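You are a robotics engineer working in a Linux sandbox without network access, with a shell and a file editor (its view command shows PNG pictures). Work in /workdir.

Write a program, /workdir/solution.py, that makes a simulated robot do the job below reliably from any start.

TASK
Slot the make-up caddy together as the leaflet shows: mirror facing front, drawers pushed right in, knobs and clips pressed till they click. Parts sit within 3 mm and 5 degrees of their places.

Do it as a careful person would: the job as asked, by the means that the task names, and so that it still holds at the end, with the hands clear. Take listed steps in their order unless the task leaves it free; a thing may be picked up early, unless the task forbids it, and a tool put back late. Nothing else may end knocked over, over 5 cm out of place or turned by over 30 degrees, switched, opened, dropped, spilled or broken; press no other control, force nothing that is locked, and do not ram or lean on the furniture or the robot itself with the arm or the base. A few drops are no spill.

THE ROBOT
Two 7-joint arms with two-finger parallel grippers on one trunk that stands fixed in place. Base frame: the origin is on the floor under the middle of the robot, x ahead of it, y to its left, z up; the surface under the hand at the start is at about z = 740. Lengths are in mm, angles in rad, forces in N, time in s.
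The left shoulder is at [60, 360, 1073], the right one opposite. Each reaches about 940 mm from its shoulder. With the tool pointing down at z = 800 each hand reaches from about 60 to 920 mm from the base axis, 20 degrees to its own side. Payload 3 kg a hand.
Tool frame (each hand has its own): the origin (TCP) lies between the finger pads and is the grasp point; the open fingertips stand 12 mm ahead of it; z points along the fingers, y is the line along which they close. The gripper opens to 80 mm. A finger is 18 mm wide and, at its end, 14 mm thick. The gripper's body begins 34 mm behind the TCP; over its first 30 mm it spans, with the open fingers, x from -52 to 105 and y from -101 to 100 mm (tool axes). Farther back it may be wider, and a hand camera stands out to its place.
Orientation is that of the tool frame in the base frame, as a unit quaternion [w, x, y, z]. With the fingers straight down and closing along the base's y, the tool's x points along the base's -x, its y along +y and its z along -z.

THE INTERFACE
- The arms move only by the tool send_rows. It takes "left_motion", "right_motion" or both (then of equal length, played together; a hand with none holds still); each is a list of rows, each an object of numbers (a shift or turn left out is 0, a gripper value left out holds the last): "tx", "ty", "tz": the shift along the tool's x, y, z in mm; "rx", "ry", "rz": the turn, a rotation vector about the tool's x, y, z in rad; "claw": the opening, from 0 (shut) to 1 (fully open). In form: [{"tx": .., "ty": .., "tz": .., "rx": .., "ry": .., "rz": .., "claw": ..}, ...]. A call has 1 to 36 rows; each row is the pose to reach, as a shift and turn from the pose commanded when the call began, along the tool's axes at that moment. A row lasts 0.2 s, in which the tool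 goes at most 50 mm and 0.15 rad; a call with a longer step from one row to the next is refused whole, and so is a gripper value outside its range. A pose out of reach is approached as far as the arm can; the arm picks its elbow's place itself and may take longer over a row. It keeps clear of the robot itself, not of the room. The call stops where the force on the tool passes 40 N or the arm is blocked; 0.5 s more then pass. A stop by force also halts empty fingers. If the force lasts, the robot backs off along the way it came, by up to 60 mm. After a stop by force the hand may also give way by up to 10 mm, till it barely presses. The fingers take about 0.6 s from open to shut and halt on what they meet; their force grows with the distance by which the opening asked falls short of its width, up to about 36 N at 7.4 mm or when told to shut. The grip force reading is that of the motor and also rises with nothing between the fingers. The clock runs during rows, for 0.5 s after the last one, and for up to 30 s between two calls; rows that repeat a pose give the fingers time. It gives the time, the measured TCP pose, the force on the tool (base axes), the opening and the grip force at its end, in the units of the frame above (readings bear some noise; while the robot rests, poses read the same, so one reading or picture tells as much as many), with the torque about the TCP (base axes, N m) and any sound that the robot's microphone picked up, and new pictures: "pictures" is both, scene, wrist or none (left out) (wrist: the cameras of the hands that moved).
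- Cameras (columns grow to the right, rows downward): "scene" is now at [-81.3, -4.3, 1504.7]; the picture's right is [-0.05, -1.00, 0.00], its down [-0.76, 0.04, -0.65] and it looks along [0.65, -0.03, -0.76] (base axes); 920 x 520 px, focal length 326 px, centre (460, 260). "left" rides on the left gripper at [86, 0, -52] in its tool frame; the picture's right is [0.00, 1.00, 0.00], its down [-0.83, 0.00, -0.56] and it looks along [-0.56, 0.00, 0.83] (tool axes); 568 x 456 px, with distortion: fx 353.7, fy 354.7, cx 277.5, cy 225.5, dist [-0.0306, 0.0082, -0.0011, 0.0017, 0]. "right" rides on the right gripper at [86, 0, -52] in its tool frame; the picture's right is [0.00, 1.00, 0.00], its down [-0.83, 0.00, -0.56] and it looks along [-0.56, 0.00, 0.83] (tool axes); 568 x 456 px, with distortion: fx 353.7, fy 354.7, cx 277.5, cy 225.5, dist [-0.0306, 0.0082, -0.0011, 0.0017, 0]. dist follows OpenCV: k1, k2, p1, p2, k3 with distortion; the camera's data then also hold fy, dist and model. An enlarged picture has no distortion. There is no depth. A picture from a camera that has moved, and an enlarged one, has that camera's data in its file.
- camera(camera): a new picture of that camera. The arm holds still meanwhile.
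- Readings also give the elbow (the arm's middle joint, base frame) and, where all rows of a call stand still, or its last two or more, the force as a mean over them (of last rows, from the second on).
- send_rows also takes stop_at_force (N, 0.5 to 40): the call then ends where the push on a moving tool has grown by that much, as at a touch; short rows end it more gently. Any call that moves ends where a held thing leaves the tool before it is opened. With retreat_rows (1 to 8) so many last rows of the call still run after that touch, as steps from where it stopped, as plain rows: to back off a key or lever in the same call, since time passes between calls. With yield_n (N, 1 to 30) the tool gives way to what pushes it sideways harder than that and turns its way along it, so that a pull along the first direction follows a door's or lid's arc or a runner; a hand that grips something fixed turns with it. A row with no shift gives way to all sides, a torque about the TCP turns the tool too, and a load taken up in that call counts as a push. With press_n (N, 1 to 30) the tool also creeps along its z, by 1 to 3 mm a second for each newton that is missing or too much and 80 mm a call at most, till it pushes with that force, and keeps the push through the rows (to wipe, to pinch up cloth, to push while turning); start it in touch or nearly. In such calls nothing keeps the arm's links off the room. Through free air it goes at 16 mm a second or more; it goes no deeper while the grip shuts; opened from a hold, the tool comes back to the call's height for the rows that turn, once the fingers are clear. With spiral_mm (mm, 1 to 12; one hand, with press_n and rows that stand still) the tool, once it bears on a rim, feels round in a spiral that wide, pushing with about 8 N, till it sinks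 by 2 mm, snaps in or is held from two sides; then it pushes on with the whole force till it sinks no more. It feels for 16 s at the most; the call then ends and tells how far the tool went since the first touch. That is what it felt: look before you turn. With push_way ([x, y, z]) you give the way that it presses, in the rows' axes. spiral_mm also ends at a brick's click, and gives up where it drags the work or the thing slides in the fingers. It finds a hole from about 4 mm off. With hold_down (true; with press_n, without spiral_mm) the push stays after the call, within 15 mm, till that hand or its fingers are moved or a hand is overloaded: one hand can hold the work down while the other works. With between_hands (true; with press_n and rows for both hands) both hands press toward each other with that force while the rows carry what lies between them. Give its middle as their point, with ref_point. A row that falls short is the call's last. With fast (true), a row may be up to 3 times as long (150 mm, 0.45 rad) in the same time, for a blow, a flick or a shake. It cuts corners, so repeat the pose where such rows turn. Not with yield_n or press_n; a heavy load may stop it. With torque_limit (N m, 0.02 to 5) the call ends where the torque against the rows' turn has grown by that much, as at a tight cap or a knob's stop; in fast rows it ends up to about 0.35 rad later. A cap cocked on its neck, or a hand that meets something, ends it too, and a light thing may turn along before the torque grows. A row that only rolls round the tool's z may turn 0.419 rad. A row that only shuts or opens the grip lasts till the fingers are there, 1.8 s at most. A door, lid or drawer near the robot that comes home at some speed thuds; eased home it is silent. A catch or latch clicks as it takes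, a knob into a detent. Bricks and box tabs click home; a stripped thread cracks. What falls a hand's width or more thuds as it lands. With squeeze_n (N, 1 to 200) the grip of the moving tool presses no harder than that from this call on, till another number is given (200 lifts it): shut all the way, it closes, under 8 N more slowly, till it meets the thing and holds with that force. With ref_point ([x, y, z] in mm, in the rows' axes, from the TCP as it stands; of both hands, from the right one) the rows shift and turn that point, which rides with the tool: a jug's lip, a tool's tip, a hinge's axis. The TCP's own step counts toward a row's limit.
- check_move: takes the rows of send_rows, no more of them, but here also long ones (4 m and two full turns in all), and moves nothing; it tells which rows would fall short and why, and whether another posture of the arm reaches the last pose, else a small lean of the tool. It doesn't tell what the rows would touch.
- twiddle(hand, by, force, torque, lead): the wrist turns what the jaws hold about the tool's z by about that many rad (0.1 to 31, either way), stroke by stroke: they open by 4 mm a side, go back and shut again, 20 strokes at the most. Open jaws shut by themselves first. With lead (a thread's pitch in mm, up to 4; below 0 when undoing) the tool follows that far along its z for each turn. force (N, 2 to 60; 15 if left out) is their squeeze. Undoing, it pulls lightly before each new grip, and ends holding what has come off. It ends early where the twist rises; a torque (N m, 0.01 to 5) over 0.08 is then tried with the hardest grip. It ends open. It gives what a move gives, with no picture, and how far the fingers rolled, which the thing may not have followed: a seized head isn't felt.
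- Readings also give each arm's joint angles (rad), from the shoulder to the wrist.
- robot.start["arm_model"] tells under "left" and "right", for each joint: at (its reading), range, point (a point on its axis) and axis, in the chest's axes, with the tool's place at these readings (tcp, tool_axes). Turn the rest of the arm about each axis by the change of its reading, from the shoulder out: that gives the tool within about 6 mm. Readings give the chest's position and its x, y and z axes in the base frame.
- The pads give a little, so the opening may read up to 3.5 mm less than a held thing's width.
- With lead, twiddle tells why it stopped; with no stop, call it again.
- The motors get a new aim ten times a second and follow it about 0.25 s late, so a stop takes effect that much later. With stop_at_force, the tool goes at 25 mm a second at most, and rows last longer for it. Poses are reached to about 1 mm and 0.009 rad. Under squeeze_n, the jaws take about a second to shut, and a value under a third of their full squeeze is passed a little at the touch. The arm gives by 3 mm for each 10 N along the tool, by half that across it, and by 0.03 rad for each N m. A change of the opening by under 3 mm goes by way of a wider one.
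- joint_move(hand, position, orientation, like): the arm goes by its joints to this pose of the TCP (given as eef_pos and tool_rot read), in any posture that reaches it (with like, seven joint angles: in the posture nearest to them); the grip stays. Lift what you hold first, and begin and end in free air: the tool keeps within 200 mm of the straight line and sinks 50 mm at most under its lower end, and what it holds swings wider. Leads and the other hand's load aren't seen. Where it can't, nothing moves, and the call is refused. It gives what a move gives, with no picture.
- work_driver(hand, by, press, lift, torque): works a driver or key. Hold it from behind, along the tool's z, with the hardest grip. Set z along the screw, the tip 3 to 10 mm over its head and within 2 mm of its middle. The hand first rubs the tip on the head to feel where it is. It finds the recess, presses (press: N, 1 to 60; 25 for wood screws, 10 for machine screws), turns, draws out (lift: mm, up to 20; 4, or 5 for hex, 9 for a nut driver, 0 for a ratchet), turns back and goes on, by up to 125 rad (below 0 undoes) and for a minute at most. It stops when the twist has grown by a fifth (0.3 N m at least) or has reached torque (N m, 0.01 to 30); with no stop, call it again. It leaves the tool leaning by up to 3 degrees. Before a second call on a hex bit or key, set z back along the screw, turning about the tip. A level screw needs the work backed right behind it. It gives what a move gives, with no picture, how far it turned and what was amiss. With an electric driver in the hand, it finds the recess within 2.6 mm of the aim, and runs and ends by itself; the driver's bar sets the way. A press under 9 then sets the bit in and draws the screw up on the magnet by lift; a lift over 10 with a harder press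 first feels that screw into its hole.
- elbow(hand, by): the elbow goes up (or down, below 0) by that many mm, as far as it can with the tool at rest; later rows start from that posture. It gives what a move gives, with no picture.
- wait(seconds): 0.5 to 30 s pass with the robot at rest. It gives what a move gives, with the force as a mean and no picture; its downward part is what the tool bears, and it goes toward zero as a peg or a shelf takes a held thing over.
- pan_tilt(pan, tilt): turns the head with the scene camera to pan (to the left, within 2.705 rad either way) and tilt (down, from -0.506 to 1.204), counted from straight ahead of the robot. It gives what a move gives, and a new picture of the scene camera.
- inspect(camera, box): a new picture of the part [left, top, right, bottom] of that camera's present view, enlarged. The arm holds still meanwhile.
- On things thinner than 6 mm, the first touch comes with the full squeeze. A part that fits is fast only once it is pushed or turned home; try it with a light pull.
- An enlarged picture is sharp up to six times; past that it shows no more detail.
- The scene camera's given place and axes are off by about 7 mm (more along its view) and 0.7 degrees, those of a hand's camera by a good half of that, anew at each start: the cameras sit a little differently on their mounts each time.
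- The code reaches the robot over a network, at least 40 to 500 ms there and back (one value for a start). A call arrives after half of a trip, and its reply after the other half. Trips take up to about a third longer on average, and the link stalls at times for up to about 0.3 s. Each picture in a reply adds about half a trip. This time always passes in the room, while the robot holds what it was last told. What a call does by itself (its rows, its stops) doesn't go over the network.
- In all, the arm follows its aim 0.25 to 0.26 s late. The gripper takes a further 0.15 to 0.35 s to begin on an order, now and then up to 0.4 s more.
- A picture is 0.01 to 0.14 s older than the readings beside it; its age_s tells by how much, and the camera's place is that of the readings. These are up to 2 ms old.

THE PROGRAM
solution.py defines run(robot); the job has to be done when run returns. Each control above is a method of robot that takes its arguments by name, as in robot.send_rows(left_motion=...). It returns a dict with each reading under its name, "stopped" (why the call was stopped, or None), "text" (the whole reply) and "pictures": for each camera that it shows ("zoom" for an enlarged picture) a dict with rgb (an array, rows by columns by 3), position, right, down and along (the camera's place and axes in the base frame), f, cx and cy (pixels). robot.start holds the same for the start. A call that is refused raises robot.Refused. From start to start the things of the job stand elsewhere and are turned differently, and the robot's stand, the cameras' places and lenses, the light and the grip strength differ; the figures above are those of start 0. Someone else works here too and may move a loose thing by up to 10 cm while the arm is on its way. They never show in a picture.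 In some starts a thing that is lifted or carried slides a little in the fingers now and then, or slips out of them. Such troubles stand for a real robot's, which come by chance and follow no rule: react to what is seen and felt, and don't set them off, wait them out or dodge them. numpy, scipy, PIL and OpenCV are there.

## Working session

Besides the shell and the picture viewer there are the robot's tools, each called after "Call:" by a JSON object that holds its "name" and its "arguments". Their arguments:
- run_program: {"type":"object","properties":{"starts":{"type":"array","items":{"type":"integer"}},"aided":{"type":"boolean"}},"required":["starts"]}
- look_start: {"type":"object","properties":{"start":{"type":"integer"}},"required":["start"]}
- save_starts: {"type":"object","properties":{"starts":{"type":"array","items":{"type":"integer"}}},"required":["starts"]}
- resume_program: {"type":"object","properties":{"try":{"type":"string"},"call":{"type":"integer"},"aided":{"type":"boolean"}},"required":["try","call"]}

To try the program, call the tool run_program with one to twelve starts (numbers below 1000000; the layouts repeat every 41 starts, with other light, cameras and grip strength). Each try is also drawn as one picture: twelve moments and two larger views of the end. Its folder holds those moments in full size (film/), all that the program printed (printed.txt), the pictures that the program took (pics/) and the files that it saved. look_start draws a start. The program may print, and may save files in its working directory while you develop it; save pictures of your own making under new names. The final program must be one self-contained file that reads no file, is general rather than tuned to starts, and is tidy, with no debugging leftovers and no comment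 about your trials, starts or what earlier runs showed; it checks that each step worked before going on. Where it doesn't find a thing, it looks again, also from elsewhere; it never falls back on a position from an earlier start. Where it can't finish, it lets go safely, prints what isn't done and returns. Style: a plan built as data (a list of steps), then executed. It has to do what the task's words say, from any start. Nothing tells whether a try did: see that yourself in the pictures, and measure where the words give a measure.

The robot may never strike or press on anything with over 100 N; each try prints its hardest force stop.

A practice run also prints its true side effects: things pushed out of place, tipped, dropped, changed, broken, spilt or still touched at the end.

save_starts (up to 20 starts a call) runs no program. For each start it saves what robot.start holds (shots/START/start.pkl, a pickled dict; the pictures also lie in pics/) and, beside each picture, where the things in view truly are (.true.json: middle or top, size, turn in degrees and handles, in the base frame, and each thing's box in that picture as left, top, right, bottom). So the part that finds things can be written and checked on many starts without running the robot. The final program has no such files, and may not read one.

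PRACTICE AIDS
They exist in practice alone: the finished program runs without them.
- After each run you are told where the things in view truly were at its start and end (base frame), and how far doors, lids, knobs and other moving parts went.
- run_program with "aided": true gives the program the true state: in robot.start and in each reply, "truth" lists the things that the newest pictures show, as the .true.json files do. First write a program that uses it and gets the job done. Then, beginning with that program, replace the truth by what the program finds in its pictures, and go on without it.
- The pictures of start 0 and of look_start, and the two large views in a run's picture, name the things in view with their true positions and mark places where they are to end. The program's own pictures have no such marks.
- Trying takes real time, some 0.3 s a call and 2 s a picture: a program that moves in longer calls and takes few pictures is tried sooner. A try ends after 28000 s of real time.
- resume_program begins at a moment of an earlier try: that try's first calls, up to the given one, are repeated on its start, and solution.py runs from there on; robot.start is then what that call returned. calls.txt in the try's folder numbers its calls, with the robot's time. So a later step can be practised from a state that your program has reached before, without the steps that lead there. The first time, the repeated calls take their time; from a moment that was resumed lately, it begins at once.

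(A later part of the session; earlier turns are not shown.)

```bash
cd /workdir && cat src/30_vision.py
```

```text
# ---------------------------------------------------------------------- seeing

# log(red / green) and log(blue / green) of each material
TINTS = {'white': (.04, .03), 'table': (.13, -.32), 'pink': (.40, .06), 'purple': (.16, .34),
         'teal': (-.55, -.10), 'brown': (.40, -.52), 'brass': (.22, -.75)}
DIRECTIONS = 8
VIEW_PLAY = (.25, .25, .25, .04, .04, .04)


class View:
    """An undistorted picture with its camera's pose (x right, y down, z ahead)."""

    def __init__(self, picture, pose, screens=(), cast=(0, 0)):
        self.pose, self.screens = pose, screens
        self.focal, self.centre = picture['f'], np.array([picture['cx'], picture['cy']])
        self.rgb = picture['rgb']
        self.image = cv2.GaussianBlur(self.rgb.astype(np.float32), (0, 0), .9)
        self.size = np.array(self.image.shape[1::-1])
        logs = np.log(self.image + 2)
        self.tint = logs[..., [0, 2]] - logs[..., [1]] - np.float32(cast)
        self.material = np.argmin([((self.tint - np.float32(t)) ** 2).sum(-1) for t in TINTS.values()], 0)
        self.edge_maps = {}

    def project(self, points):
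        """Pixels and depths of points in the room."""
        local = place(inv(self.pose), points)
        depth = np.maximum(local[..., 2], 1.)
        return local[..., :2] / depth[..., None] * self.focal + self.centre, depth

    def holds(self, pixels, border=4):
        return ((pixels >= border) & (pixels < self.size - border)).all(-1)

    def look_up(self, image, pixels, *layer):
        cell = np.clip(pixels + .5, 0, self.size - 1).astype(int)
        return image[(*layer, cell[..., 1], cell[..., 0])]

    def on_level(self, pixels, z):
        """Where the rays through the pixels meet the level z."""
        flat = (np.asarray(pixels, float) - self.centre) / self.focal
        rays = np.concatenate([flat, np.ones_like(flat[..., :1])], -1) @ self.pose[:3, :3].T
        return self.pose[:3, 3] + rays * (z - self.pose[2, 3]) / np.minimum(rays[..., 2:], -1e-3)

    def mask(self, colour):
        glint = (self.image[..., :2].min(-1) > 235) & (colour == 'brass')
        return (self.material == list(TINTS).index(colour)) & (self.image.max(-1) > 22) | glint

    def edge_map(self, colour):
        """For each direction, how many pixels it is to the next such edge beside that colour."""
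        if colour not in self.edge_maps:
            logs = np.log(self.image + 25)
            dx, dy = (np.int16(cv2.Sobel(logs, cv2.CV_32F, *d) * 250) for d in ((1, 0), (0, 1)))
            edges = (cv2.Canny(dx, dy, 22, 45, L2gradient=True) > 0) & (
                cv2.dilate(np.uint8(self.mask(colour)), np.ones((7, 7))) > 0)
            dx, dy = np.float32(dx), np.float32(dy)
            across = np.arctan2(2 * (dx * dy).sum(-1), (dx * dx - dy * dy).sum(-1)) / (2 * np.pi) * DIRECTIONS
            off = [abs((across - k + DIRECTIONS / 2) % DIRECTIONS - DIRECTIONS / 2) for k in range(DIRECTIONS)]
            self.edge_maps[colour] = np.stack([
                cv2.distanceTransform(np.uint8(~(edges & (o < 1))), cv2.DIST_L2, 3) for o in off])
        return self.edge_maps[colour]

    def across(self, points, directions):
        """Pixels, depths, and the normals in the picture, of edge samples."""
        pixels, depth = self.project(points)
        along = unit(self.project(points + directions * .1)[0] - pixels)
        return pixels, depth, along[:, ::-1] * [-1, 1]

    def nearest_edge(self, pixels, normals, reach):
        """How far along its normal each pixel's likeliest edge is, and how clear it is (0 to 1)."""
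        steps = np.arange(-np.ceil(reach) - 1.5, np.ceil(reach) + 1.6, .5)
        profile = 0
        for aside in (-1.5, 0, 1.5):
            at = np.float32((pixels + aside * normals[:, ::-1] * [1, -1])[:, None] + steps[:, None] * normals[:, None])
            profile = profile + cv2.remap(self.image, at, None, cv2.INTER_CUBIC, borderMode=cv2.BORDER_REPLICATE) / 3
        slope = np.linalg.norm(profile[:, 2:] - profile[:, :-2], axis=2)
        slope /= .02 * profile.mean((1, 2))[:, None] + 1.2
        before, here, after, steps = slope[:, :-2], slope[:, 1:-1], slope[:, 2:], steps[2:-2]
        clear = here ** 2 / (here ** 2 + 1) * ((here >= before) & (here >= after) & (here > .5))
        best = (np.arange(len(pixels)), (clear * here ** .25 * np.exp(-(steps / reach) ** 2)).argmax(1))
        bend = np.minimum(before[best] - 2 * here[best] + after[best], -1e-6)
        return steps[best[1]] + .25 * np.clip((before[best] - after[best]) / bend, -2, 2), clear[best]

    def unhidden(self, points, scene):
        seen = self.holds(self.project(points)[0])
        return seen & ~hidden_from(self.pose[:3, 3], points, [*scene, *self.screens], seen)

    def edges_of(self, bodies, scene):
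        """Places and directions of the bodies' edges that the picture should show."""
        found = []
        for body in bodies:
            table, pose = body.shape.edges, body.pose
            sight = unit(place(inv(pose), self.pose[:3, 3]) - table[:, :3])
            least, most = np.sort([(table[:, k:k + 3] * sight).sum(1) for k in (6, 9)], 0)
            shown = np.where(table[:, 12] > 0, most > .18, (most > 0) & (least <= 0))
            shown &= ((least > 0) | (table[:, 13] == 0)) & (abs((table[:, 3:6] * sight).sum(1)) < .95)
            found.append(np.c_[place(pose, table[shown, :3]), table[shown, 3:6] @ pose[:3, :3].T])
        found = np.vstack(found)
        found = found[self.unhidden(found[:, :3], scene)]
        return found[:, :3], found[:, 3:]

    def skin_of(self, bodies, scene):
        """Points on the bodies that the picture should show, and the number of each one's material."""
        points = [body.points for body in bodies]
        kinds = np.repeat([list(TINTS).index(body.shape.colour) for body in bodies], [len(p) for p in points])
        seen = self.unhidden(np.vstack(points), scene)
        return np.vstack(points)[seen], kinds[seen]


def hidden_from(eye, points, bodies, asked=True):
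    hidden = np.zeros(len(points), bool)
    for body in bodies:
        rest, back = np.flatnonzero(asked & ~hidden), inv(body.pose)
        if len(rest):
            hidden[rest] = body.shape.screening(place(back, points[rest]), place(back, eye)) > 0
    return hidden


class Guess:
    """Bodies that move as one with the first, and how far off (mm, degrees) they may be along an anchor's axes."""

    def __init__(self, bodies, spread, anchor=None):
        self.bodies, self.spread = bodies, np.array(spread, float)
        self.anchor = frame(*bodies[0].middle) if anchor is None else anchor
        self.first = [body.pose for body in bodies]
        self.step, self.support, self.seen = np.zeros(6), 0., 0

    def motion(self, step):
        return self.anchor @ twist(step) @ inv(self.anchor)

    def settle_at(self, step):
        self.step = step
        for body, pose in zip(self.bodies, self.first):
            body.pose = self.motion(step) @ pose


def search(guess, views, scene, tries=600, rounds=6):
    """Moves a guess to where edges and colours match best within its spread, and returns that match."""
    clues = []
    for view in views:
        points, directions = (thinned(part, 220) for part in view.edges_of(guess.bodies, scene))
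        if len(points) > 5:
            normals = view.across(points, directions)[2]
            kinds = np.round(np.arctan2(normals[:, 1], normals[:, 0]) / np.pi * DIRECTIONS).astype(int) % DIRECTIONS
            skin, materials = (thinned(part, 80) for part in view.skin_of(guess.bodies, scene))
            maps = [view.edge_map(colour) for colour in {body.shape.colour for body in guess.bodies}]
            clues.append((view, points, kinds, np.bincount(kinds)[kinds] ** -.5, np.min(maps, 0), skin, materials))
    if not clues:
        return 0.

    def match(steps, tolerance):
        motions, total = guess.motion(steps) @ inv(guess.motion(guess.step)), 0
        for view, points, kinds, weights, edge_map, skin, materials in clues:
            pixels, depth = view.project(place(motions, points))
            off = view.look_up(edge_map, pixels, kinds) / np.maximum(tolerance * view.focal / depth, 1.2)
            total = total + np.where(view.holds(pixels), 1 / (1 + off ** 2), .3) @ weights / weights.sum()
            if len(skin):
                total += .4 * (view.look_up(view.material, view.project(place(motions, skin))[0]) == materials).mean(1)
        return total / len(clues) - .004 * ((steps / guess.spread) ** 2).sum(1)

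    dice = np.random.default_rng(0)
    best, spread = guess.step[None], guess.spread
    tolerance = max(.35 * spread[:3].max(), .6)
    for _ in range(rounds):
        steps = np.vstack([best, best[dice.integers(len(best), size=tries)] + dice.normal(size=(tries, 6)) * spread])
        scores = match(steps, tolerance)
        best = steps[np.argsort(-scores)[:tries // 30]]
        spread, tolerance = spread * .55, max(tolerance * .6, .4)
    guess.settle_at(best[0])
    return scores.max()


def refine(guesses, views, scene):
    """Fits the guesses to the edges in all views at once; each view may be a little off as well."""
    spreads = np.array([guess.spread for guess in guesses] + [VIEW_PLAY] * len(views))
    state = np.array([guess.step for guess in guesses] + [np.zeros(6)] * len(views))
    first = [view.pose for view in views]

    def pull(gradient, points, pose):
        turn = np.cross(points - pose[:3, 3], gradient) * np.radians(1)
        return np.c_[gradient @ pose[:3, :3], turn @ pose[:3, :3]]

    for reach in (4, 3, 2, 1.5):
        rows = []
        for (v, view), (g, guess) in itertools.product(enumerate(views), enumerate(guesses)):
            points, directions = view.edges_of(guess.bodies, scene)
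            if not len(points):
                continue
            pixels, depth, normals = view.across(points, directions)
            offset, clear = view.nearest_edge(pixels, normals, reach)
            slant = ((pixels - view.centre) * normals).sum(1)
            gradient = np.c_[normals * view.focal, -slant] @ view.pose[:3, :3].T / depth[:, None]
            jacobian = np.zeros((len(points), *state.shape))
            jacobian[:, g] = pull(gradient, points, guess.anchor @ frame(*guess.step[:3]))
            jacobian[:, len(guesses) + v] = -pull(gradient, points, view.pose)
            noise = np.hypot(.4, .15 * view.focal / depth)
            rows.append((jacobian.reshape(len(points), -1) / noise[:, None], offset / noise, clear,
                         np.full(len(points), g)))
        if not rows:
            break
        jacobian, offset, clear, owner = (np.concatenate(part) for part in zip(*rows))
        change, prior = np.zeros(state.size), spreads.ravel() ** -2.
        for slack in (reach, reach / 2, 1, 1):
            weight = .5 * clear / (1 + ((offset - jacobian @ change) / max(slack, 1)) ** 2)
            change = np.linalg.solve((jacobian.T * weight) @ jacobian + np.diag(prior),
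                                     jacobian.T @ (weight * offset) - prior * state.ravel())
        state += change.reshape(state.shape)
        agrees = (clear > .3) & (abs(offset - jacobian @ change) < 2)
        for g, guess in enumerate(guesses):
            guess.settle_at(state[g])
            guess.seen = int((owner == g).sum())
            guess.support = agrees[owner == g].sum() / max(guess.seen, 8)
        for view, pose, step in zip(views, first, state[len(guesses):]):
            view.pose = pose @ twist(step)
    for view, pose in zip(views, first):
        view.pose = pose


def fit(guesses, views, scene):
    for guess in guesses:
        search(guess, views, scene)
    refine(guesses, views, scene)
    return min(guess.support for guess in guesses)


def track(bodies, spread, widening, views, scene, anchor=None):
    """Fits bodies right where they should be, or farther off if they clearly suit the pictures better there."""
    fits = []
    for factor, bonus in ((None, .12), (1, .08), (widening, 0)):
        guess = Guess(bodies, spread * (1 if factor is None else np.array(factor)), anchor)
        (refine if factor is None else fit)([guess], views, scene)
        fits.append((guess.support + bonus, guess, guess.step))
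        guess.settle_at(np.zeros(6))
        if guess.support > .78:
            break
    _, guess, step = max(fits, key=lambda result: result[0])
    guess.settle_at(step)
    return guess.support


def colour_match(view, bodies, poses):
    """How well the picture's colours suit the bodies, with the first of them at each of the poses."""
    points = thinned(place(inv(bodies[0].pose), np.vstack([body.points for body in bodies])), 240)
    kinds = thinned(np.concatenate([[list(TINTS).index(b.shape.colour)] * len(b.points) for b in bodies]), 240)
    scores = []
    for some in np.array_split(poses, len(poses) // 2000 + 1):
        pixels = view.project(place(some, points))[0]
        scores.append(((view.look_up(view.material, pixels) == kinds) & view.holds(pixels, 0)).mean(1))
    return np.concatenate(scores)


def mark_contrast(view, body, scene):
    """How much the picture changes across the edges at which the body's mark should be."""
    mark = body.shape.mark
    inward = np.cross(mark[:, 6:9], mark[:, 3:6])
    points = place(body.pose, mark[:, None, :3] + np.linspace(-1, 3, 9)[:, None] * inward[:, None])
    points = points[view.unhidden(points[:, 0], scene)]
    profiles = np.log(view.look_up(view.image, view.project(points)[0]) + 10)
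    return np.percentile(np.ptp(profiles, axis=1).max(1), 70) if len(points) else 0.


def pixels_to(mask):
    return cv2.distanceTransform(np.uint8(~mask), cv2.DIST_L2, 3)


class Clue:
    """What a view tells of where a thing of some colour is, given the things that are known.
    Pixels of that colour which no known thing explains are called fresh."""

    def __init__(self, view, colour, known, level):
        self.view, self.level, eye = view, level, view.pose[:3, 3]
        grid = np.stack(np.meshgrid(*[np.arange(1, size + 1, 3) for size in view.size]), -1)
        far = view.on_level(grid.reshape(-1, 2), level)
        before, alike = np.zeros(len(far)), np.zeros(len(far), np.uint8)
        for body in [*known, *view.screens]:
            found = body.shape.screening(place(inv(body.pose), far), place(inv(body.pose), eye))
            alike[found > before] = body.shape.colour in (colour, None)
            before = np.maximum(before, found)
        depth = view.project(far + unit(eye - far) * before[:, None])[1]
        self.depth, alike = (np.kron(image.reshape(grid.shape[:2]), np.ones((3, 3), np.uint8))[:view.size[1], :view.size[0]]
                             for image in (depth, alike))
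        self.mask = cv2.morphologyEx(np.uint8(view.mask(colour)), cv2.MORPH_OPEN, np.ones((3, 3))) > 0
        self.fresh = self.mask & (pixels_to(alike > 0) > 2 + 1.5 * view.focal / self.depth)
        self.to_colour, self.to_fresh = pixels_to(self.mask), pixels_to(self.fresh)
        drawn = np.zeros(self.mask.shape, np.uint8)
        points, directions = view.edges_of(known, known)
        ends = view.project(points[:, None] + directions[:, None] * [[-1.3], [1.3]])[0]
        cv2.polylines(drawn, np.int32(ends), False, 1)
        self.known_edge = pixels_to(drawn > 0) < 1.5 + .7 * view.focal / self.depth
        self.to_edge = view.edge_map(colour)

    def meet(self, points, tolerance):
        """The points' pixels, whether each is in sight, and the tolerance in pixels."""
        pixels, depth = self.view.project(points)
        shown = self.view.holds(pixels) & (depth < self.view.look_up(self.depth, pixels) + 4)
        return pixels, shown, np.maximum(tolerance * self.view.focal / depth, 1.2)

    def colour_score(self, points, tolerance):
        pixels, shown, slack = self.meet(points, tolerance)
        near, fresh = (1 / (1 + (self.view.look_up(image, pixels) / slack) ** 2) for image in (self.to_colour, self.to_fresh))
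        return shown * (near + .7 * fresh - .7)

    def edge_score(self, points, ahead, tolerance):
        pixels, shown, slack = self.meet(points, tolerance)
        along = self.view.project(ahead)[0] - pixels
        kinds = np.round(np.arctan2(along[..., 0], -along[..., 1]) / np.pi * DIRECTIONS).astype(int) % DIRECTIONS
        near = 1 / (1 + (self.view.look_up(self.to_edge, pixels, kinds) / slack) ** 2)
        return shown * ~self.view.look_up(self.known_edge, pixels) * (near - .3)

    def tally(self, body):
        """In mm2 or so: what should show of the body, how much of that has its colour,
        the fresh pixels round it, and how much of those it explains."""
        pixels, shown, slack = self.meet(body.points, .7)
        coloured = shown & (self.view.look_up(self.to_colour, pixels) < slack)
        around = self.view.project(padded(body.points, 3 + body.shape.size / 10))[0]
        hull = cv2.fillConvexPoly(np.zeros(self.mask.shape, np.uint8), cv2.convexHull(np.int32(around)), 1)
        fresh = np.argwhere(self.fresh & (hull > 0))[:, ::-1]
        if len(fresh) < 20:
            return shown.mean(), coloured.mean(), 0, 0
        explained = hidden_from(self.view.pose[:3, 3], self.view.on_level(thinned(fresh, 400), self.level - 9), [body])
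        share = len(fresh) / hull.sum()
        return shown.mean(), coloured.mean(), share, share * explained.mean()


def seek(group, views, others, spot, radius, inside):
    """Looks for the group's first body round a spot on the table, where inside allows. With one view it is taken
    to be at rest, with more it may be in any pose. Returns how sure the find is, and the body's pose."""
    body, before, level = group[0], group[0].local, spot[2]
    shape, dice = body.shape, np.random.default_rng(len(others) + len(views))
    clues = [Clue(view, shape.colour, others, level) for view in views]
    centred = frame(*-shape.middle)
    skin = place(centred, thinned(shape.skin, 50))
    edges = thinned(shape.edges[(shape.edges[:, 12] > 0) & (shape.edges[:, 13] == 0)], 50)
    edges = place(centred, [edges[:, :3], edges[:, :3] + edges[:, 3:6] * .1])

    def score(poses, tolerance):
        points, (on_edges, ahead) = place(poses, skin), (place(poses, ends) for ends in edges)
        sunk = np.maximum(level - 1 - points[..., 2].min(1), 0)
        return sum(clue.colour_score(points, tolerance).mean(1) + clue.edge_score(on_edges, ahead, tolerance).mean(1)
                   - sunk / tolerance / 5 for clue in clues)

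    # Each way of lying is a height and a tilt for the shape's middle, and says which of the six axes are free.
    lying, tumbled = np.array([1, 1, 0, 0, 0, 1]), np.ones(6)
    ways = [(frame(*place(rest, shape.middle) * [0, 0, 1]) @ twist(untwist(rest) * [0, 0, 0, 1, 1, 1]), lying)
            for rest in shape.rests]
    if len(views) > 1:
        ways += [(pose, tumbled) for pose, _ in ways] + [(np.eye(4), tumbled), (None, tumbled), (None, tumbled)]
    tolerance, seeds = max(shape.size / 14, 2), []
    for pose, freedom in ways:
        spots = spot + dice.uniform((-radius, -radius, 0), (radius, radius, 1e-9), (100000, 3))
        spots[:, 2] += dice.choice([25, 100, 180], len(spots)) * dice.random(len(spots)) * freedom[2]
        spots = spots[inside(spots)] + (0 if pose is None else pose[:3, 3])
        rating = sum(clue.colour_score(spots, tolerance) for clue in clues) / len(clues)
        spots = spots[np.argsort(-12 * rating - dice.gumbel(size=len(spots)))[:1000]].repeat(4, 0)
        poses = twist(np.c_[spots, np.zeros((len(spots), 2)), dice.uniform(-180, 180, len(spots))])
        poses[:, :3, :3] = poses[:, :3, :3] @ (
            Rotation.random(len(spots), random_state=dice).as_matrix() if pose is None else pose[:3, :3])
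        poses = poses[np.argsort(-score(poses, tolerance))[:40]]
        seeds += [(pose, freedom) for pose in poses]
    poses, freedom = map(np.array, zip(*seeds))
    for shrink in .72 ** np.arange(9):
        steps = dice.normal(size=(len(poses), 24, 6)) * freedom[:, None] * np.repeat([tolerance, 14], 3) * shrink
        steps *= np.linspace(0, 1.5, 24)[:, None]
        children = twist(steps.reshape(-1, 6)).reshape(-1, 24, 4, 4)
        children[..., :3, :3] = children[..., :3, :3] @ poses[:, None, :3, :3]
        children[..., :3, 3] += poses[:, None, :3, 3]
        scores = score(children.reshape(-1, 4, 4), max(tolerance * shrink, tolerance / 5)).reshape(-1, 24)
        order = np.argsort(-scores.max(1))[:max(int(.8 * len(poses)), 40)]
        poses, freedom = children[order, scores.argmax(1)[order]], freedom[order]

    best, tried = (0., None), []
    for pose, free in zip(poses @ centred, freedom):
        cloud = place(pose, thinned(shape.skin, 30))
        if len(tried) == 10 or any(np.array_equal(free, kind) and np.all(np.less(gap(pose, other), (tolerance, 15)))
                                   for other, kind in tried):
            continue
        tried.append((pose, free))
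        body.pose = pose
        guess = Guess(group, np.repeat([tolerance / 3, 2.5], 3) * np.maximum(free, .02 if len(views) > 1 else .15))
        search(guess, views, others + group, tries=240, rounds=4)
        refine([guess], views, others + group)
        shown, coloured, fresh, explained = np.sum([clue.tally(body) for clue in clues], 0)
        sunk = max(-room_for(shape.skin, body.pose[None], others, 1)[0], level - body.points[:, 2].min())
        quality = (guess.support * min(coloured / max(shown, .3) + .1, 1) * min((explained + .03) / (fresh + .03) + .1, 1)
                   - .02 * free[2] - .03 * max(sunk - 1.5, 0) * free[2])
        best = max(best, (quality, body.pose), key=lambda result: result[0])
    body.local = before
    return best
```

```bash
cd /workdir && cat src/40_arms.py src/50_bench.py
```

```text
# ---------------------------------------------------------------------- arms and hands

ALONG_X = frame(rx=90, rz=90)       # lays an outline into the y-z plane; its z is then the tool's x
PALM_SOLIDS = [
    Prism([(-101, -40), (-101, -100), (101, -100), (101, -40), (93, -34), (-93, -34)], -21, 21, pose=ALONG_X),
    block(-25, 25, -101, 101, -100, -48), block(-31, 31, -60, 60, -108, -66), block(-52, -25, -17, 17, -80, -42),
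    Prism([(25, -102), (40, -102), (85, -78), (85, -62), (25, -88)], -14, 14, pose=UPRIGHT),
    Prism(rounded(-46, 46, -46, 46, 40), -160, -108), block(-25, 25, 40, 88, -145, -108)]
CAMERA_BOX = block(76, 113, -22, 22, -84, -45)
FINGER_SOLIDS = [
    Prism([(-9, -6), (9, -6), (9, 9), (6, 12), (-6, 12), (-9, 9)], -14.5, 0, pose=UPRIGHT),
    Prism([(1, -3), (1, -34), (26, -34), (26, -28), (14.5, -3)], -10.5, 10.5, pose=ALONG_X)]
PALM = Shape(None, PALM_SOLIDS, step=0)
PALM_WITH_CAMERA = Shape(None, PALM_SOLIDS + [CAMERA_BOX], step=6)
FINGER = Shape(None, FINGER_SOLIDS, step=3)
FULL_OPENING = 80.
TIP = 13.       # just ahead of the fingertips


def finger_poses(opening):
    return frame(y=opening / 2), frame(y=-opening / 2, rz=180)


class Arm:
    """The kinematics of one arm; all methods work on several postures at once."""
    STRETCHED, FOLDED = .467, 2.65      # the elbow's angle at full reach, and where the hand gets near the trunk

    def __init__(self, model, chest):
        self.at, (self.low, self.high) = np.array(model['at']), np.array(model['range']).T
        self.low[3] = self.STRETCHED - .05
        self.points, self.axes = place(chest, model['point']), unit(model['axis']) @ chest[:3, :3].T
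        self.tool = chest @ aim(model['tcp'], model['tool_axes'][2], model['tool_axes'][1])
        self.barred = []        # postures that the robot has refused to take

    def forward(self, joints):
        """Tool poses, and each joint's point and axis."""
        pose = np.broadcast_to(np.eye(4), (len(joints), 4, 4))
        points, axes = [], []
        for point, axis, angle in zip(self.points, self.axes, (joints - self.at).T):
            points.append(pose[:, :3, :3] @ point + pose[:, :3, 3])
            axes.append(pose[:, :3, :3] @ axis)
            turn = twist(np.c_[np.zeros((len(joints), 3)), np.degrees(angle)[:, None] * axis])
            turn[:, :3, 3] = point - turn[:, :3, :3] @ point
            pose = pose @ turn
        return pose @ self.tool, np.stack(points, 1), np.stack(axes, 1)

    def approach(self, joints, poses, rounds, margins, wish=0.):
        """Changes the postures as little as it takes to reach the poses. Returns them, and how awkward each is
        (infinite if its pose is out of reach). wish draws the swivel of the elbow back to the middle."""
        give = np.ones_like(joints)
        for _ in range(rounds):
            tool, points, axes = self.forward(joints)
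            turn = Rotation.from_matrix(poses[:, :3, :3] @ np.swapaxes(tool[:, :3, :3], 1, 2)).as_rotvec()
            miss = np.c_[(poses - tool)[:, :3, 3] / 300, turn]
            if not wish and abs(miss).max() < 3e-4:
                break
            jacobian = np.concatenate([np.cross(axes, tool[:, None, :3, 3] - points) / 300, axes], 2)
            yielding = jacobian * give[..., None]
            inverse = yielding @ inv(np.swapaxes(jacobian, 1, 2) @ yielding + 5e-4 * np.eye(6))
            change = -wish * joints * [0, 0, .6, 0, .1, 0, 0]
            change += (inverse @ (miss - (change[:, None] @ jacobian)[:, 0])[..., None])[..., 0]
            wanted = joints + change / np.maximum(abs(change).max(1, keepdims=True) / .4, 1)
            joints = np.clip(wanted, self.low + margins, self.high - margins)
            give = np.where(wanted == joints, np.minimum(give * 2, 1), .02)
        room = np.minimum(joints - self.low, self.high - joints).min(1)
        awkward = (.3 / np.maximum(room, .05) + joints[:, 2] ** 2 + np.maximum(abs(joints[:, 4]) - 1.2, 0)
                   + np.exp(-(joints[:, 5] / .25) ** 2) + 20 * np.maximum(joints[:, 3] - self.FOLDED, 0))
        for posture in self.barred:
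            awkward += 10 * (abs(joints - posture).max(1) < .3)
        return joints, np.where((np.linalg.norm(miss, axis=1) < 2e-3) & (abs(joints[:, 2]) < 1), awkward, np.inf)

    def solve(self, poses):
        """Elbow-up postures for the tool poses, and how awkward each is."""
        poses = np.reshape(poses, (-1, 4, 4))
        ahead = poses[:, :3, 3] - 200 * poses[:, :3, 2] - self.points[0]
        joints = np.tile([0, .1, 0, 2., 0, 1., 0], (len(poses), 1))
        joints[:, 0] = np.arctan2(ahead[:, 1], ahead[:, 0])
        left = inv(self.forward(joints)[0]) @ poses
        joints[:, 6] = np.arctan2(left[:, 1, 0] - left[:, 0, 1], left[:, 0, 0] + left[:, 1, 1])
        joints = self.approach(joints, poses, 22, np.r_[[.1] * 6, -99], wish=1)[0]
        middle = (self.low[6] + self.high[6]) / 2
        joints[:, 6] = (joints[:, 6] - middle + np.pi) % (2 * np.pi) - np.pi + middle
        return self.approach(joints, poses, 14, np.r_[[.1] * 6, .18])

    def follow(self, paths, joints=None):
        """The postures, and how awkward each is, along paths of tool poses; joints are those to begin with."""
        joints, awkward = self.solve(paths[:, 0]) if joints is None else (joints, np.zeros(len(joints)))
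        stages = [(joints, awkward)]
        for poses in np.swapaxes(paths, 0, 1)[1:]:
            stages.append(self.approach(stages[-1][0], poses, 12, .07))
        return tuple(np.stack(results, 1) for results in zip(*stages))

    def balls(self, joints):
        """Centres and radii of balls that cover the links."""
        tool, points, axes = self.forward(joints)
        shoulder, elbow, wrist = points[:, 1], points[:, 3], points[:, 5]
        balls = [(shoulder + f * (elbow - shoulder), r) for f, r in ((.4, 95), (.7, 100), (1, 135))]
        balls += [(elbow + f * (wrist - elbow), r) for f, r in ((.25, 85), (.45, 85), (.65, 105), (.82, 115))]
        balls += [(wrist + s * axes[:, 5], 62) for s in (-68, 0, 68)]
        balls += [(tool[:, :3, 3] - back * tool[:, :3, 2], 56) for back in (170, 210, 245)]
        return np.stack([centre for centre, _ in balls], 1), np.array([radius for _, radius in balls])


def read_pose(position, quaternion):
    pose = frame(*position)
    pose[:3, :3] = Rotation.from_quat(np.roll(quaternion, -1)).as_matrix()
    return pose


class Hand:
    """One hand: its latest readings and its plain moves."""

    def __init__(self, name, robot):
        self.name, self.robot, self.other, self.load, self.busy = name, robot, None, None, False
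        start = robot.start
        chest = aim(start['chest position'], start['chest axes'][2], start['chest axes'][1])
        self.arm = Arm(start['arm_model'][name], chest)
        self.side = np.sign(self.arm.points[0, 1])
        self.read(start)
        self.aimed = self.pose      # the pose that it was last told to take
        self.heard = ''
        self.camera = Camera(name, robot, start['pictures'][name], self.pose)

    def read(self, reply):
        key = self.name + '_'
        self.pose = read_pose(reply[key + 'eef_pos'], reply[key + 'tool_rot'])
        self.joints, self.force = np.array(reply[key + 'joint angles']), np.array(reply[key + 'wrist_force'])
        self.opening = reply[key + 'grip_width']

    def call(self, control, **arguments):
        """Uses a control of the robot, and tells whether it ran to its end."""
        try:
            self.reply = getattr(self.robot, control)(**arguments)
        except self.robot.Refused as refusal:
            raise Refusal(f'{control} was refused: {refusal}')
        for hand in (self, self.other):
            hand.read(self.reply)
            hand.heard += str(self.reply.get('heard') or '')
        if self.reply['stopped']:
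            self.aimed = self.pose
        for hand in (self, self.other):
            if hand.load and hand.opening < 1.2:
                part, hand.load, self.aimed = hand.load, None, self.pose
                part.lose()
                raise Dropped(f'the {part.name} slipped out of the fingers')
        return not self.reply['stopped']

    def rows(self, rows, **options):
        return self.call('send_rows', **{self.name + '_motion': rows}, **options)

    def line(self, *poses, pace=20., **options):
        """Takes the tool through the poses on straight lines, at most pace mm a row."""
        path = [self.aimed]
        for pose in poses:
            path.extend(between(path[-1], pose, pace, min(pace / 3 + .5, 6)))
        for first in range(0, len(path) - 1, 35):
            steps = untwist(inv(path[first]) @ np.array(path[first + 1:first + 36])) * np.repeat([1, np.pi / 180], 3)
            rows = [dict(zip(('tx', 'ty', 'tz', 'rx', 'ry', 'rz'), step)) for step in steps.tolist()]
            if not self.rows(rows + rows[-1:], **options):
                return False
            self.aimed = path[first + len(rows)]
        if gap(self.aimed, self.pose)[0] > 2.5 + .4 * np.linalg.norm(self.force):
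            self.aimed = self.pose
            return False
        return True

    def trim(self, goal, within=.7):
        """Takes the tool to a goal near by, and tries again while it ends too far off."""
        for _ in range(4):
            self.line(goal, pace=4)
            if np.all(np.less(gap(goal, self.pose), (within, .25))):
                break
            self.aimed = self.aimed @ twist(untwist(inv(self.aimed) @ self.pose) / 2)

    def ease(self):
        """Takes the push off whatever the hand bears on."""
        self.line(self.pose, pace=2)

    def jump(self, pose, joints):
        """Goes to a pose by the joints."""
        quaternion = np.roll(Rotation.from_matrix(pose[:3, :3]).as_quat(), 1)
        try:
            arrived = self.call('joint_move', hand=self.name, position=pose[:3, 3].tolist(),
                                orientation=quaternion.tolist(), like=joints.tolist())
        except Refusal:
            self.arm.barred.append(joints)
            arrived = self.line(*self.arm.forward(np.linspace(self.joints, joints, 12)[1:-1])[0], pose)
        if not arrived:
            raise Trouble(f'the {self.name} arm was stopped on its way')
        self.aimed = pose

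    def spread(self, opening, **options):
        if abs(opening - self.opening) > 1 or not opening:
            self.rows([{'claw': float(np.clip(opening / FULL_OPENING, 0, 1))}], **options)

    def rest(self, seconds=.5):
        self.call('wait', seconds=seconds)

    def bodies(self, pose=None, joints=None):
        """The fingers, the links and the hand with its camera, as they are now or at that pose."""
        pose, joints = (self.pose, self.joints) if pose is None else (pose, joints)
        centres, radii = self.arm.balls(joints[None])
        return [Body(self.name, FINGER, pose @ finger) for finger in finger_poses(self.opening)] + [
            Body(self.name, Shape(None, [Balls(centres[0], radii)], step=0), np.eye(4)),
            Body(self.name, PALM_WITH_CAMERA, pose)]

    def clearance(self, poses, joints, obstacles, within=10., opening=None):
        """How near the hand, its load and its arm come to the obstacles at each pose, up to within."""
        fingers = finger_poses(self.opening if opening is None else opening)
        skin = [PALM_WITH_CAMERA.skin, *[place(finger, FINGER.skin) for finger in fingers]]
        if self.load:
            skin.append(place(self.load.local, self.load.shape.skin))
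        result = room_for(np.vstack(skin)[::5 if within > 15 else 1], poses, obstacles, within)
        centres, radii = self.arm.balls(joints)
        for body in obstacles:
            found = body.shape.nearness(place(inv(body.pose), centres.reshape(-1, 3)), within + radii.max())
            result = np.minimum(result, (found.reshape(len(poses), -1) - radii).min(1))
        return result

    @contextmanager
    def reserved(self):
        """Meanwhile the hand is not sent out of the other's way."""
        before, self.busy = self.busy, True
        try:
            yield
        finally:
            self.busy = before

    def picture(self, points):
        screens = self.bodies()[:2] + [Body(self.name, PALM, self.pose)] + self.other.bodies()
        return self.camera.picture(self.pose, points, screens)


class Camera:
    """A camera, and its pose on whatever carries it."""

    def __init__(self, name, robot, picture, carrier):
        self.name, self.robot, self.cast = name, robot, np.zeros(2)
        self.mount = inv(carrier) @ aim(picture['position'], picture['along'], picture['down'])
        self.focal, self.centre = picture['f'], np.array([picture['cx'], picture['cy']])
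        self.size = np.array(picture['rgb'].shape[1::-1])

    def faces(self, carrier, point):
        x, y, z = place(inv(carrier @ self.mount), point)
        return np.hypot(x, y) < .5 * z < 250

    def picture(self, carrier, points, screens):
        """An enlarged picture of the region that holds the points."""
        local = place(inv(carrier @ self.mount), points)
        pixels = local[:, :2] / np.maximum(local[:, 2:], 10) * self.focal + self.centre
        low, high = np.clip([pixels.min(0) - 10, pixels.max(0) + 10], 0, self.size)
        extent = self.size * np.clip(((high - low) / self.size).max(), 1 / 6, 1)
        corner = np.clip((low + high - extent) / 2, 0, self.size - extent)
        reply = self.robot.inspect(camera=self.name, box=[int(round(v)) for v in (*corner, *(corner + extent))])
        return View(reply['pictures']['zoom'], carrier @ self.mount, screens, self.cast)

    def balance(self, view, white, scene):
        """Learns the camera's colour cast from a white body."""
        tints = view.look_up(view.tint, view.project(view.skin_of([white], scene)[0])[0])
        self.cast = self.cast + np.clip(np.median(tints, 0) - TINTS['white'], -.1, .1)


# ---------------------------------------------------------------------- the bench

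TABLE_LEVEL = 740.
DOWN = frame(ry=180)        # the tool pointing down and closing along y


class Bench:
    """Everything that is known about the room, and the moves and looks that need that knowledge."""

    def __init__(self, robot, jobs):
        self.robot, self.jobs = robot, {job.part: job for job in jobs}
        self.left, self.right = Hand('left', robot), Hand('right', robot)
        self.hands = self.right.other, self.left.other = self.left, self.right
        self.head, self.racks = None, None
        self.things, self.surroundings = {}, []

    def __getitem__(self, name):
        return self.things[name]

    @property
    def scene(self):
        """The things whose places are known."""
        return [body for body in self.things.values() if body.known]

    def riders(self, body):
        """The body and all that rides on it."""
        return [body] + [rider for rider in self.things.values() if rider.parent is body]

    def imagined(self, poses):
        """The bench as it would be with the named things at these poses; None takes a thing away."""
        other = copy.copy(self)
        other.things = {**self.things, **{name: Body(name, self[name].shape, pose) for name, pose in poses.items()}}
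        return other

    # ------------------------------------------------------------------ moving

    def obstacles(self, hand, ignore=()):
        return [Body(body.name, CUP_BERTH, body.pose) if body.shape is CUP and not body.parent else body
                for body in self.scene + self.surroundings if body is not hand.load and body not in ignore]

    def free_way(self, hand, goal, posture):
        """Postures from over the hand to over the goal, with a free swing of the joints from each to the next."""
        obstacles = self.obstacles(hand) + hand.other.bodies()

        def passable(poses, joints):
            (postures,), (awkward,) = hand.arm.follow(poses[None], joints[None])
            space = hand.clearance(poses, postures, obstacles, 12)
            return postures, np.isfinite(awkward) & (space > min(space[poses[:, 2, 3].argmin()], 10) - 2) & (space > -3)

        def rise(pose, joints, level):
            if pose[2, 3] < level - 15:
                poses = np.array([pose, *between(pose, raised(pose, level - pose[2, 3]), 25)])
                postures, free = passable(poses, joints)
                for last in range(np.argmin([*free[1:], False]), 0, -1):
                    if pose is not goal or passable(poses[last::-1], postures[last])[1].all():
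                        return poses[last], postures[last]
            return pose, joints

        def swings(first, last, wanted):
            joints = np.linspace(first, last, int(abs(last - first).max() / .07) + 8)
            space = hand.clearance(hand.arm.forward(joints)[0], joints, obstacles, 30)
            ramp = 2. * np.arange(len(joints)) - 1
            return np.all(space > np.clip(np.minimum(space[0] + ramp, space[-1] + ramp[::-1]), wanted - 9, wanted))

        ends = []
        for level in (0, *np.arange(160, 480, 45) + TABLE_LEVEL):
            ends.append((rise(hand.pose, hand.joints, level), rise(goal, posture, level)))
            if swings(ends[-1][0][1], ends[-1][1][1], 26):
                return ends[-1]
        detours = hand.arm.solve([frame(x, hand.side * y, TABLE_LEVEL + 380) @ DOWN
                                  for x in (500, 350) for y in (200, 380)])[0]
        detours[:, 6] = (hand.joints[6] + posture[6]) / 2
        for detour, (first, last) in itertools.product([(), *zip(zip(hand.arm.forward(detours)[0], detours))], ends[::-2]):
            stops = first, *detour, last
            if all(swings(a[1], b[1], 13) for a, b in zip(stops, stops[1:])):
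                return stops
        return None

    def travel(self, hand, goal):
        """Takes the hand to the goal through free air; an idle other hand makes way."""
        other = hand.other
        joints, awkward = hand.arm.solve(goal)
        if np.isinf(awkward[0]):
            raise Trouble(f'a place is out of the {hand.name} hand\'s reach')
        crowded = hand.clearance(goal[None], joints, other.bodies(), 70)[0] < 70
        way = None if crowded and not other.busy else self.free_way(hand, goal, joints[0])
        if not way and not other.busy:
            with hand.reserved():
                self.park(other)
            way = self.free_way(hand, goal, joints[0])
        if not way:
            raise Trouble(f'there is no free way for the {hand.name} hand')
        (top, _), *stops = way
        if top is hand.pose or hand.line(top):
            for pose, posture in stops:
                hand.jump(pose, posture)
            if pose is goal or hand.line(goal):
                return
        raise Trouble(f'the {hand.name} hand met something on its way')

    @staticmethod
    def parking(hand):
        return frame(340, hand.side * 390, TABLE_LEVEL + 400) @ DOWN

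    def park(self, hand):
        if gap(hand.pose, self.parking(hand))[0] > 20:
            self.travel(hand, self.parking(hand))

    # ------------------------------------------------------------------ looking

    def vantage(self, hand, points, headings=range(-180, 180, 20), slopes=(56, 40), distances=(270,),
                avoid=(), screens=(), merit=lambda eye: 0):
        """The tool pose from which the hand's camera sees the points best, or None."""
        middle, points = points.mean(0), thinned(points, 150)
        eyes = []
        for turn, slope, distance in itertools.product(headings, slopes, distances):
            way = frame(ry=slope, rz=turn)
            eyes.append(aim(middle - distance * way[:3, 0], way[:3, 0], way[:3, 2]))
        poses = np.array(eyes) @ inv(hand.camera.mount)
        joints, awkward = hand.arm.solve(poses)
        obstacles = self.obstacles(hand) + list(avoid)
        screens = [body for body in self.scene if body.parent not in self.hands] + list(screens)
        ranked = []
        for k in np.flatnonzero(np.isfinite(awkward)):
            shown = 1 - hidden_from(eyes[k][:3, 3], points, screens).mean()
            effort = .04 * awkward[k] + .03 * abs(joints[k] - hand.joints).max()
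            ranked.append((shown * (1 + merit(eyes[k][:3, 3])) - effort, k))
        for _, k in sorted(ranked, reverse=True):
            if hand.clearance(poses[k:k + 1], joints[k:k + 1], obstacles, 40, FULL_OPENING)[0] > 32 and (
                    not hand.other.busy or self.free_way(hand, poses[k], joints[k])):
                return poses[k]
        return None

    def look(self, hand, points, margin=15., **wishes):
        """Goes to a good vantage and returns a picture of the points, or None if there is no vantage."""
        pose = self.vantage(hand, points, **wishes)
        if pose is None:
            return None
        self.travel(hand, pose)
        if not hand.load:
            hand.spread(FULL_OPENING)
        return hand.picture(padded(points, margin))

    def head_picture(self, points):
        return self.head.picture(np.eye(4), points, self.left.bodies() + self.right.bodies())

    def work_area(self, points):
        local = place(inv(self.racks), points)[..., :2]
        return ((local > np.array(WORK_AREA)[:, 0]) & (local < np.array(WORK_AREA)[:, 1])).all(-1)

    def views_near(self, spot, radius):
        """Pictures of the table from the head and then from the hands, beginning round the spot."""
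        def patch(centre, half):
            return centre + half * np.array([(x, y, 0) for x in (-1, 0, 1) for y in (-1, 0, 1)])

        for hand in self.hands:
            if not hand.busy:
                self.park(hand)
        yield self.head_picture(patch(spot, radius))
        spots = place(self.racks, [(x, y, 0) for x in (-110, -280, -450) for y in range(-380, 420, 195)])
        for centre in [spot, *sorted(spots, key=lambda other: np.linalg.norm(other - spot))]:
            hands = [hand for hand in self.hands if not hand.busy]
            hand = min(hands, key=lambda hand: np.linalg.norm(hand.arm.points[0] - centre))
            view = self.look(hand, patch(centre, 70), 60, slopes=(56, 70), distances=(300,))
            if view:
                yield view

    def locate(self, bodies, spot, radius=150.):
        """Finds the bodies, wherever on the table they are."""
        for body in bodies:
            body.lose()
        for view in self.views_near(spot, radius):
            for body in bodies:
                if body.local is None:
                    group = self.riders(body)
                    others = [thing for thing in self.scene if thing not in group]
                    quality, pose = find(group, view, others, self.racks[2, 3], self.work_area)
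                    if quality > .45:
                        body.pose = pose
            if all(body.local is not None for body in bodies):
                return
        raise Trouble('not found: ' + ', '.join(body.name for body in bodies if body.local is None))
```

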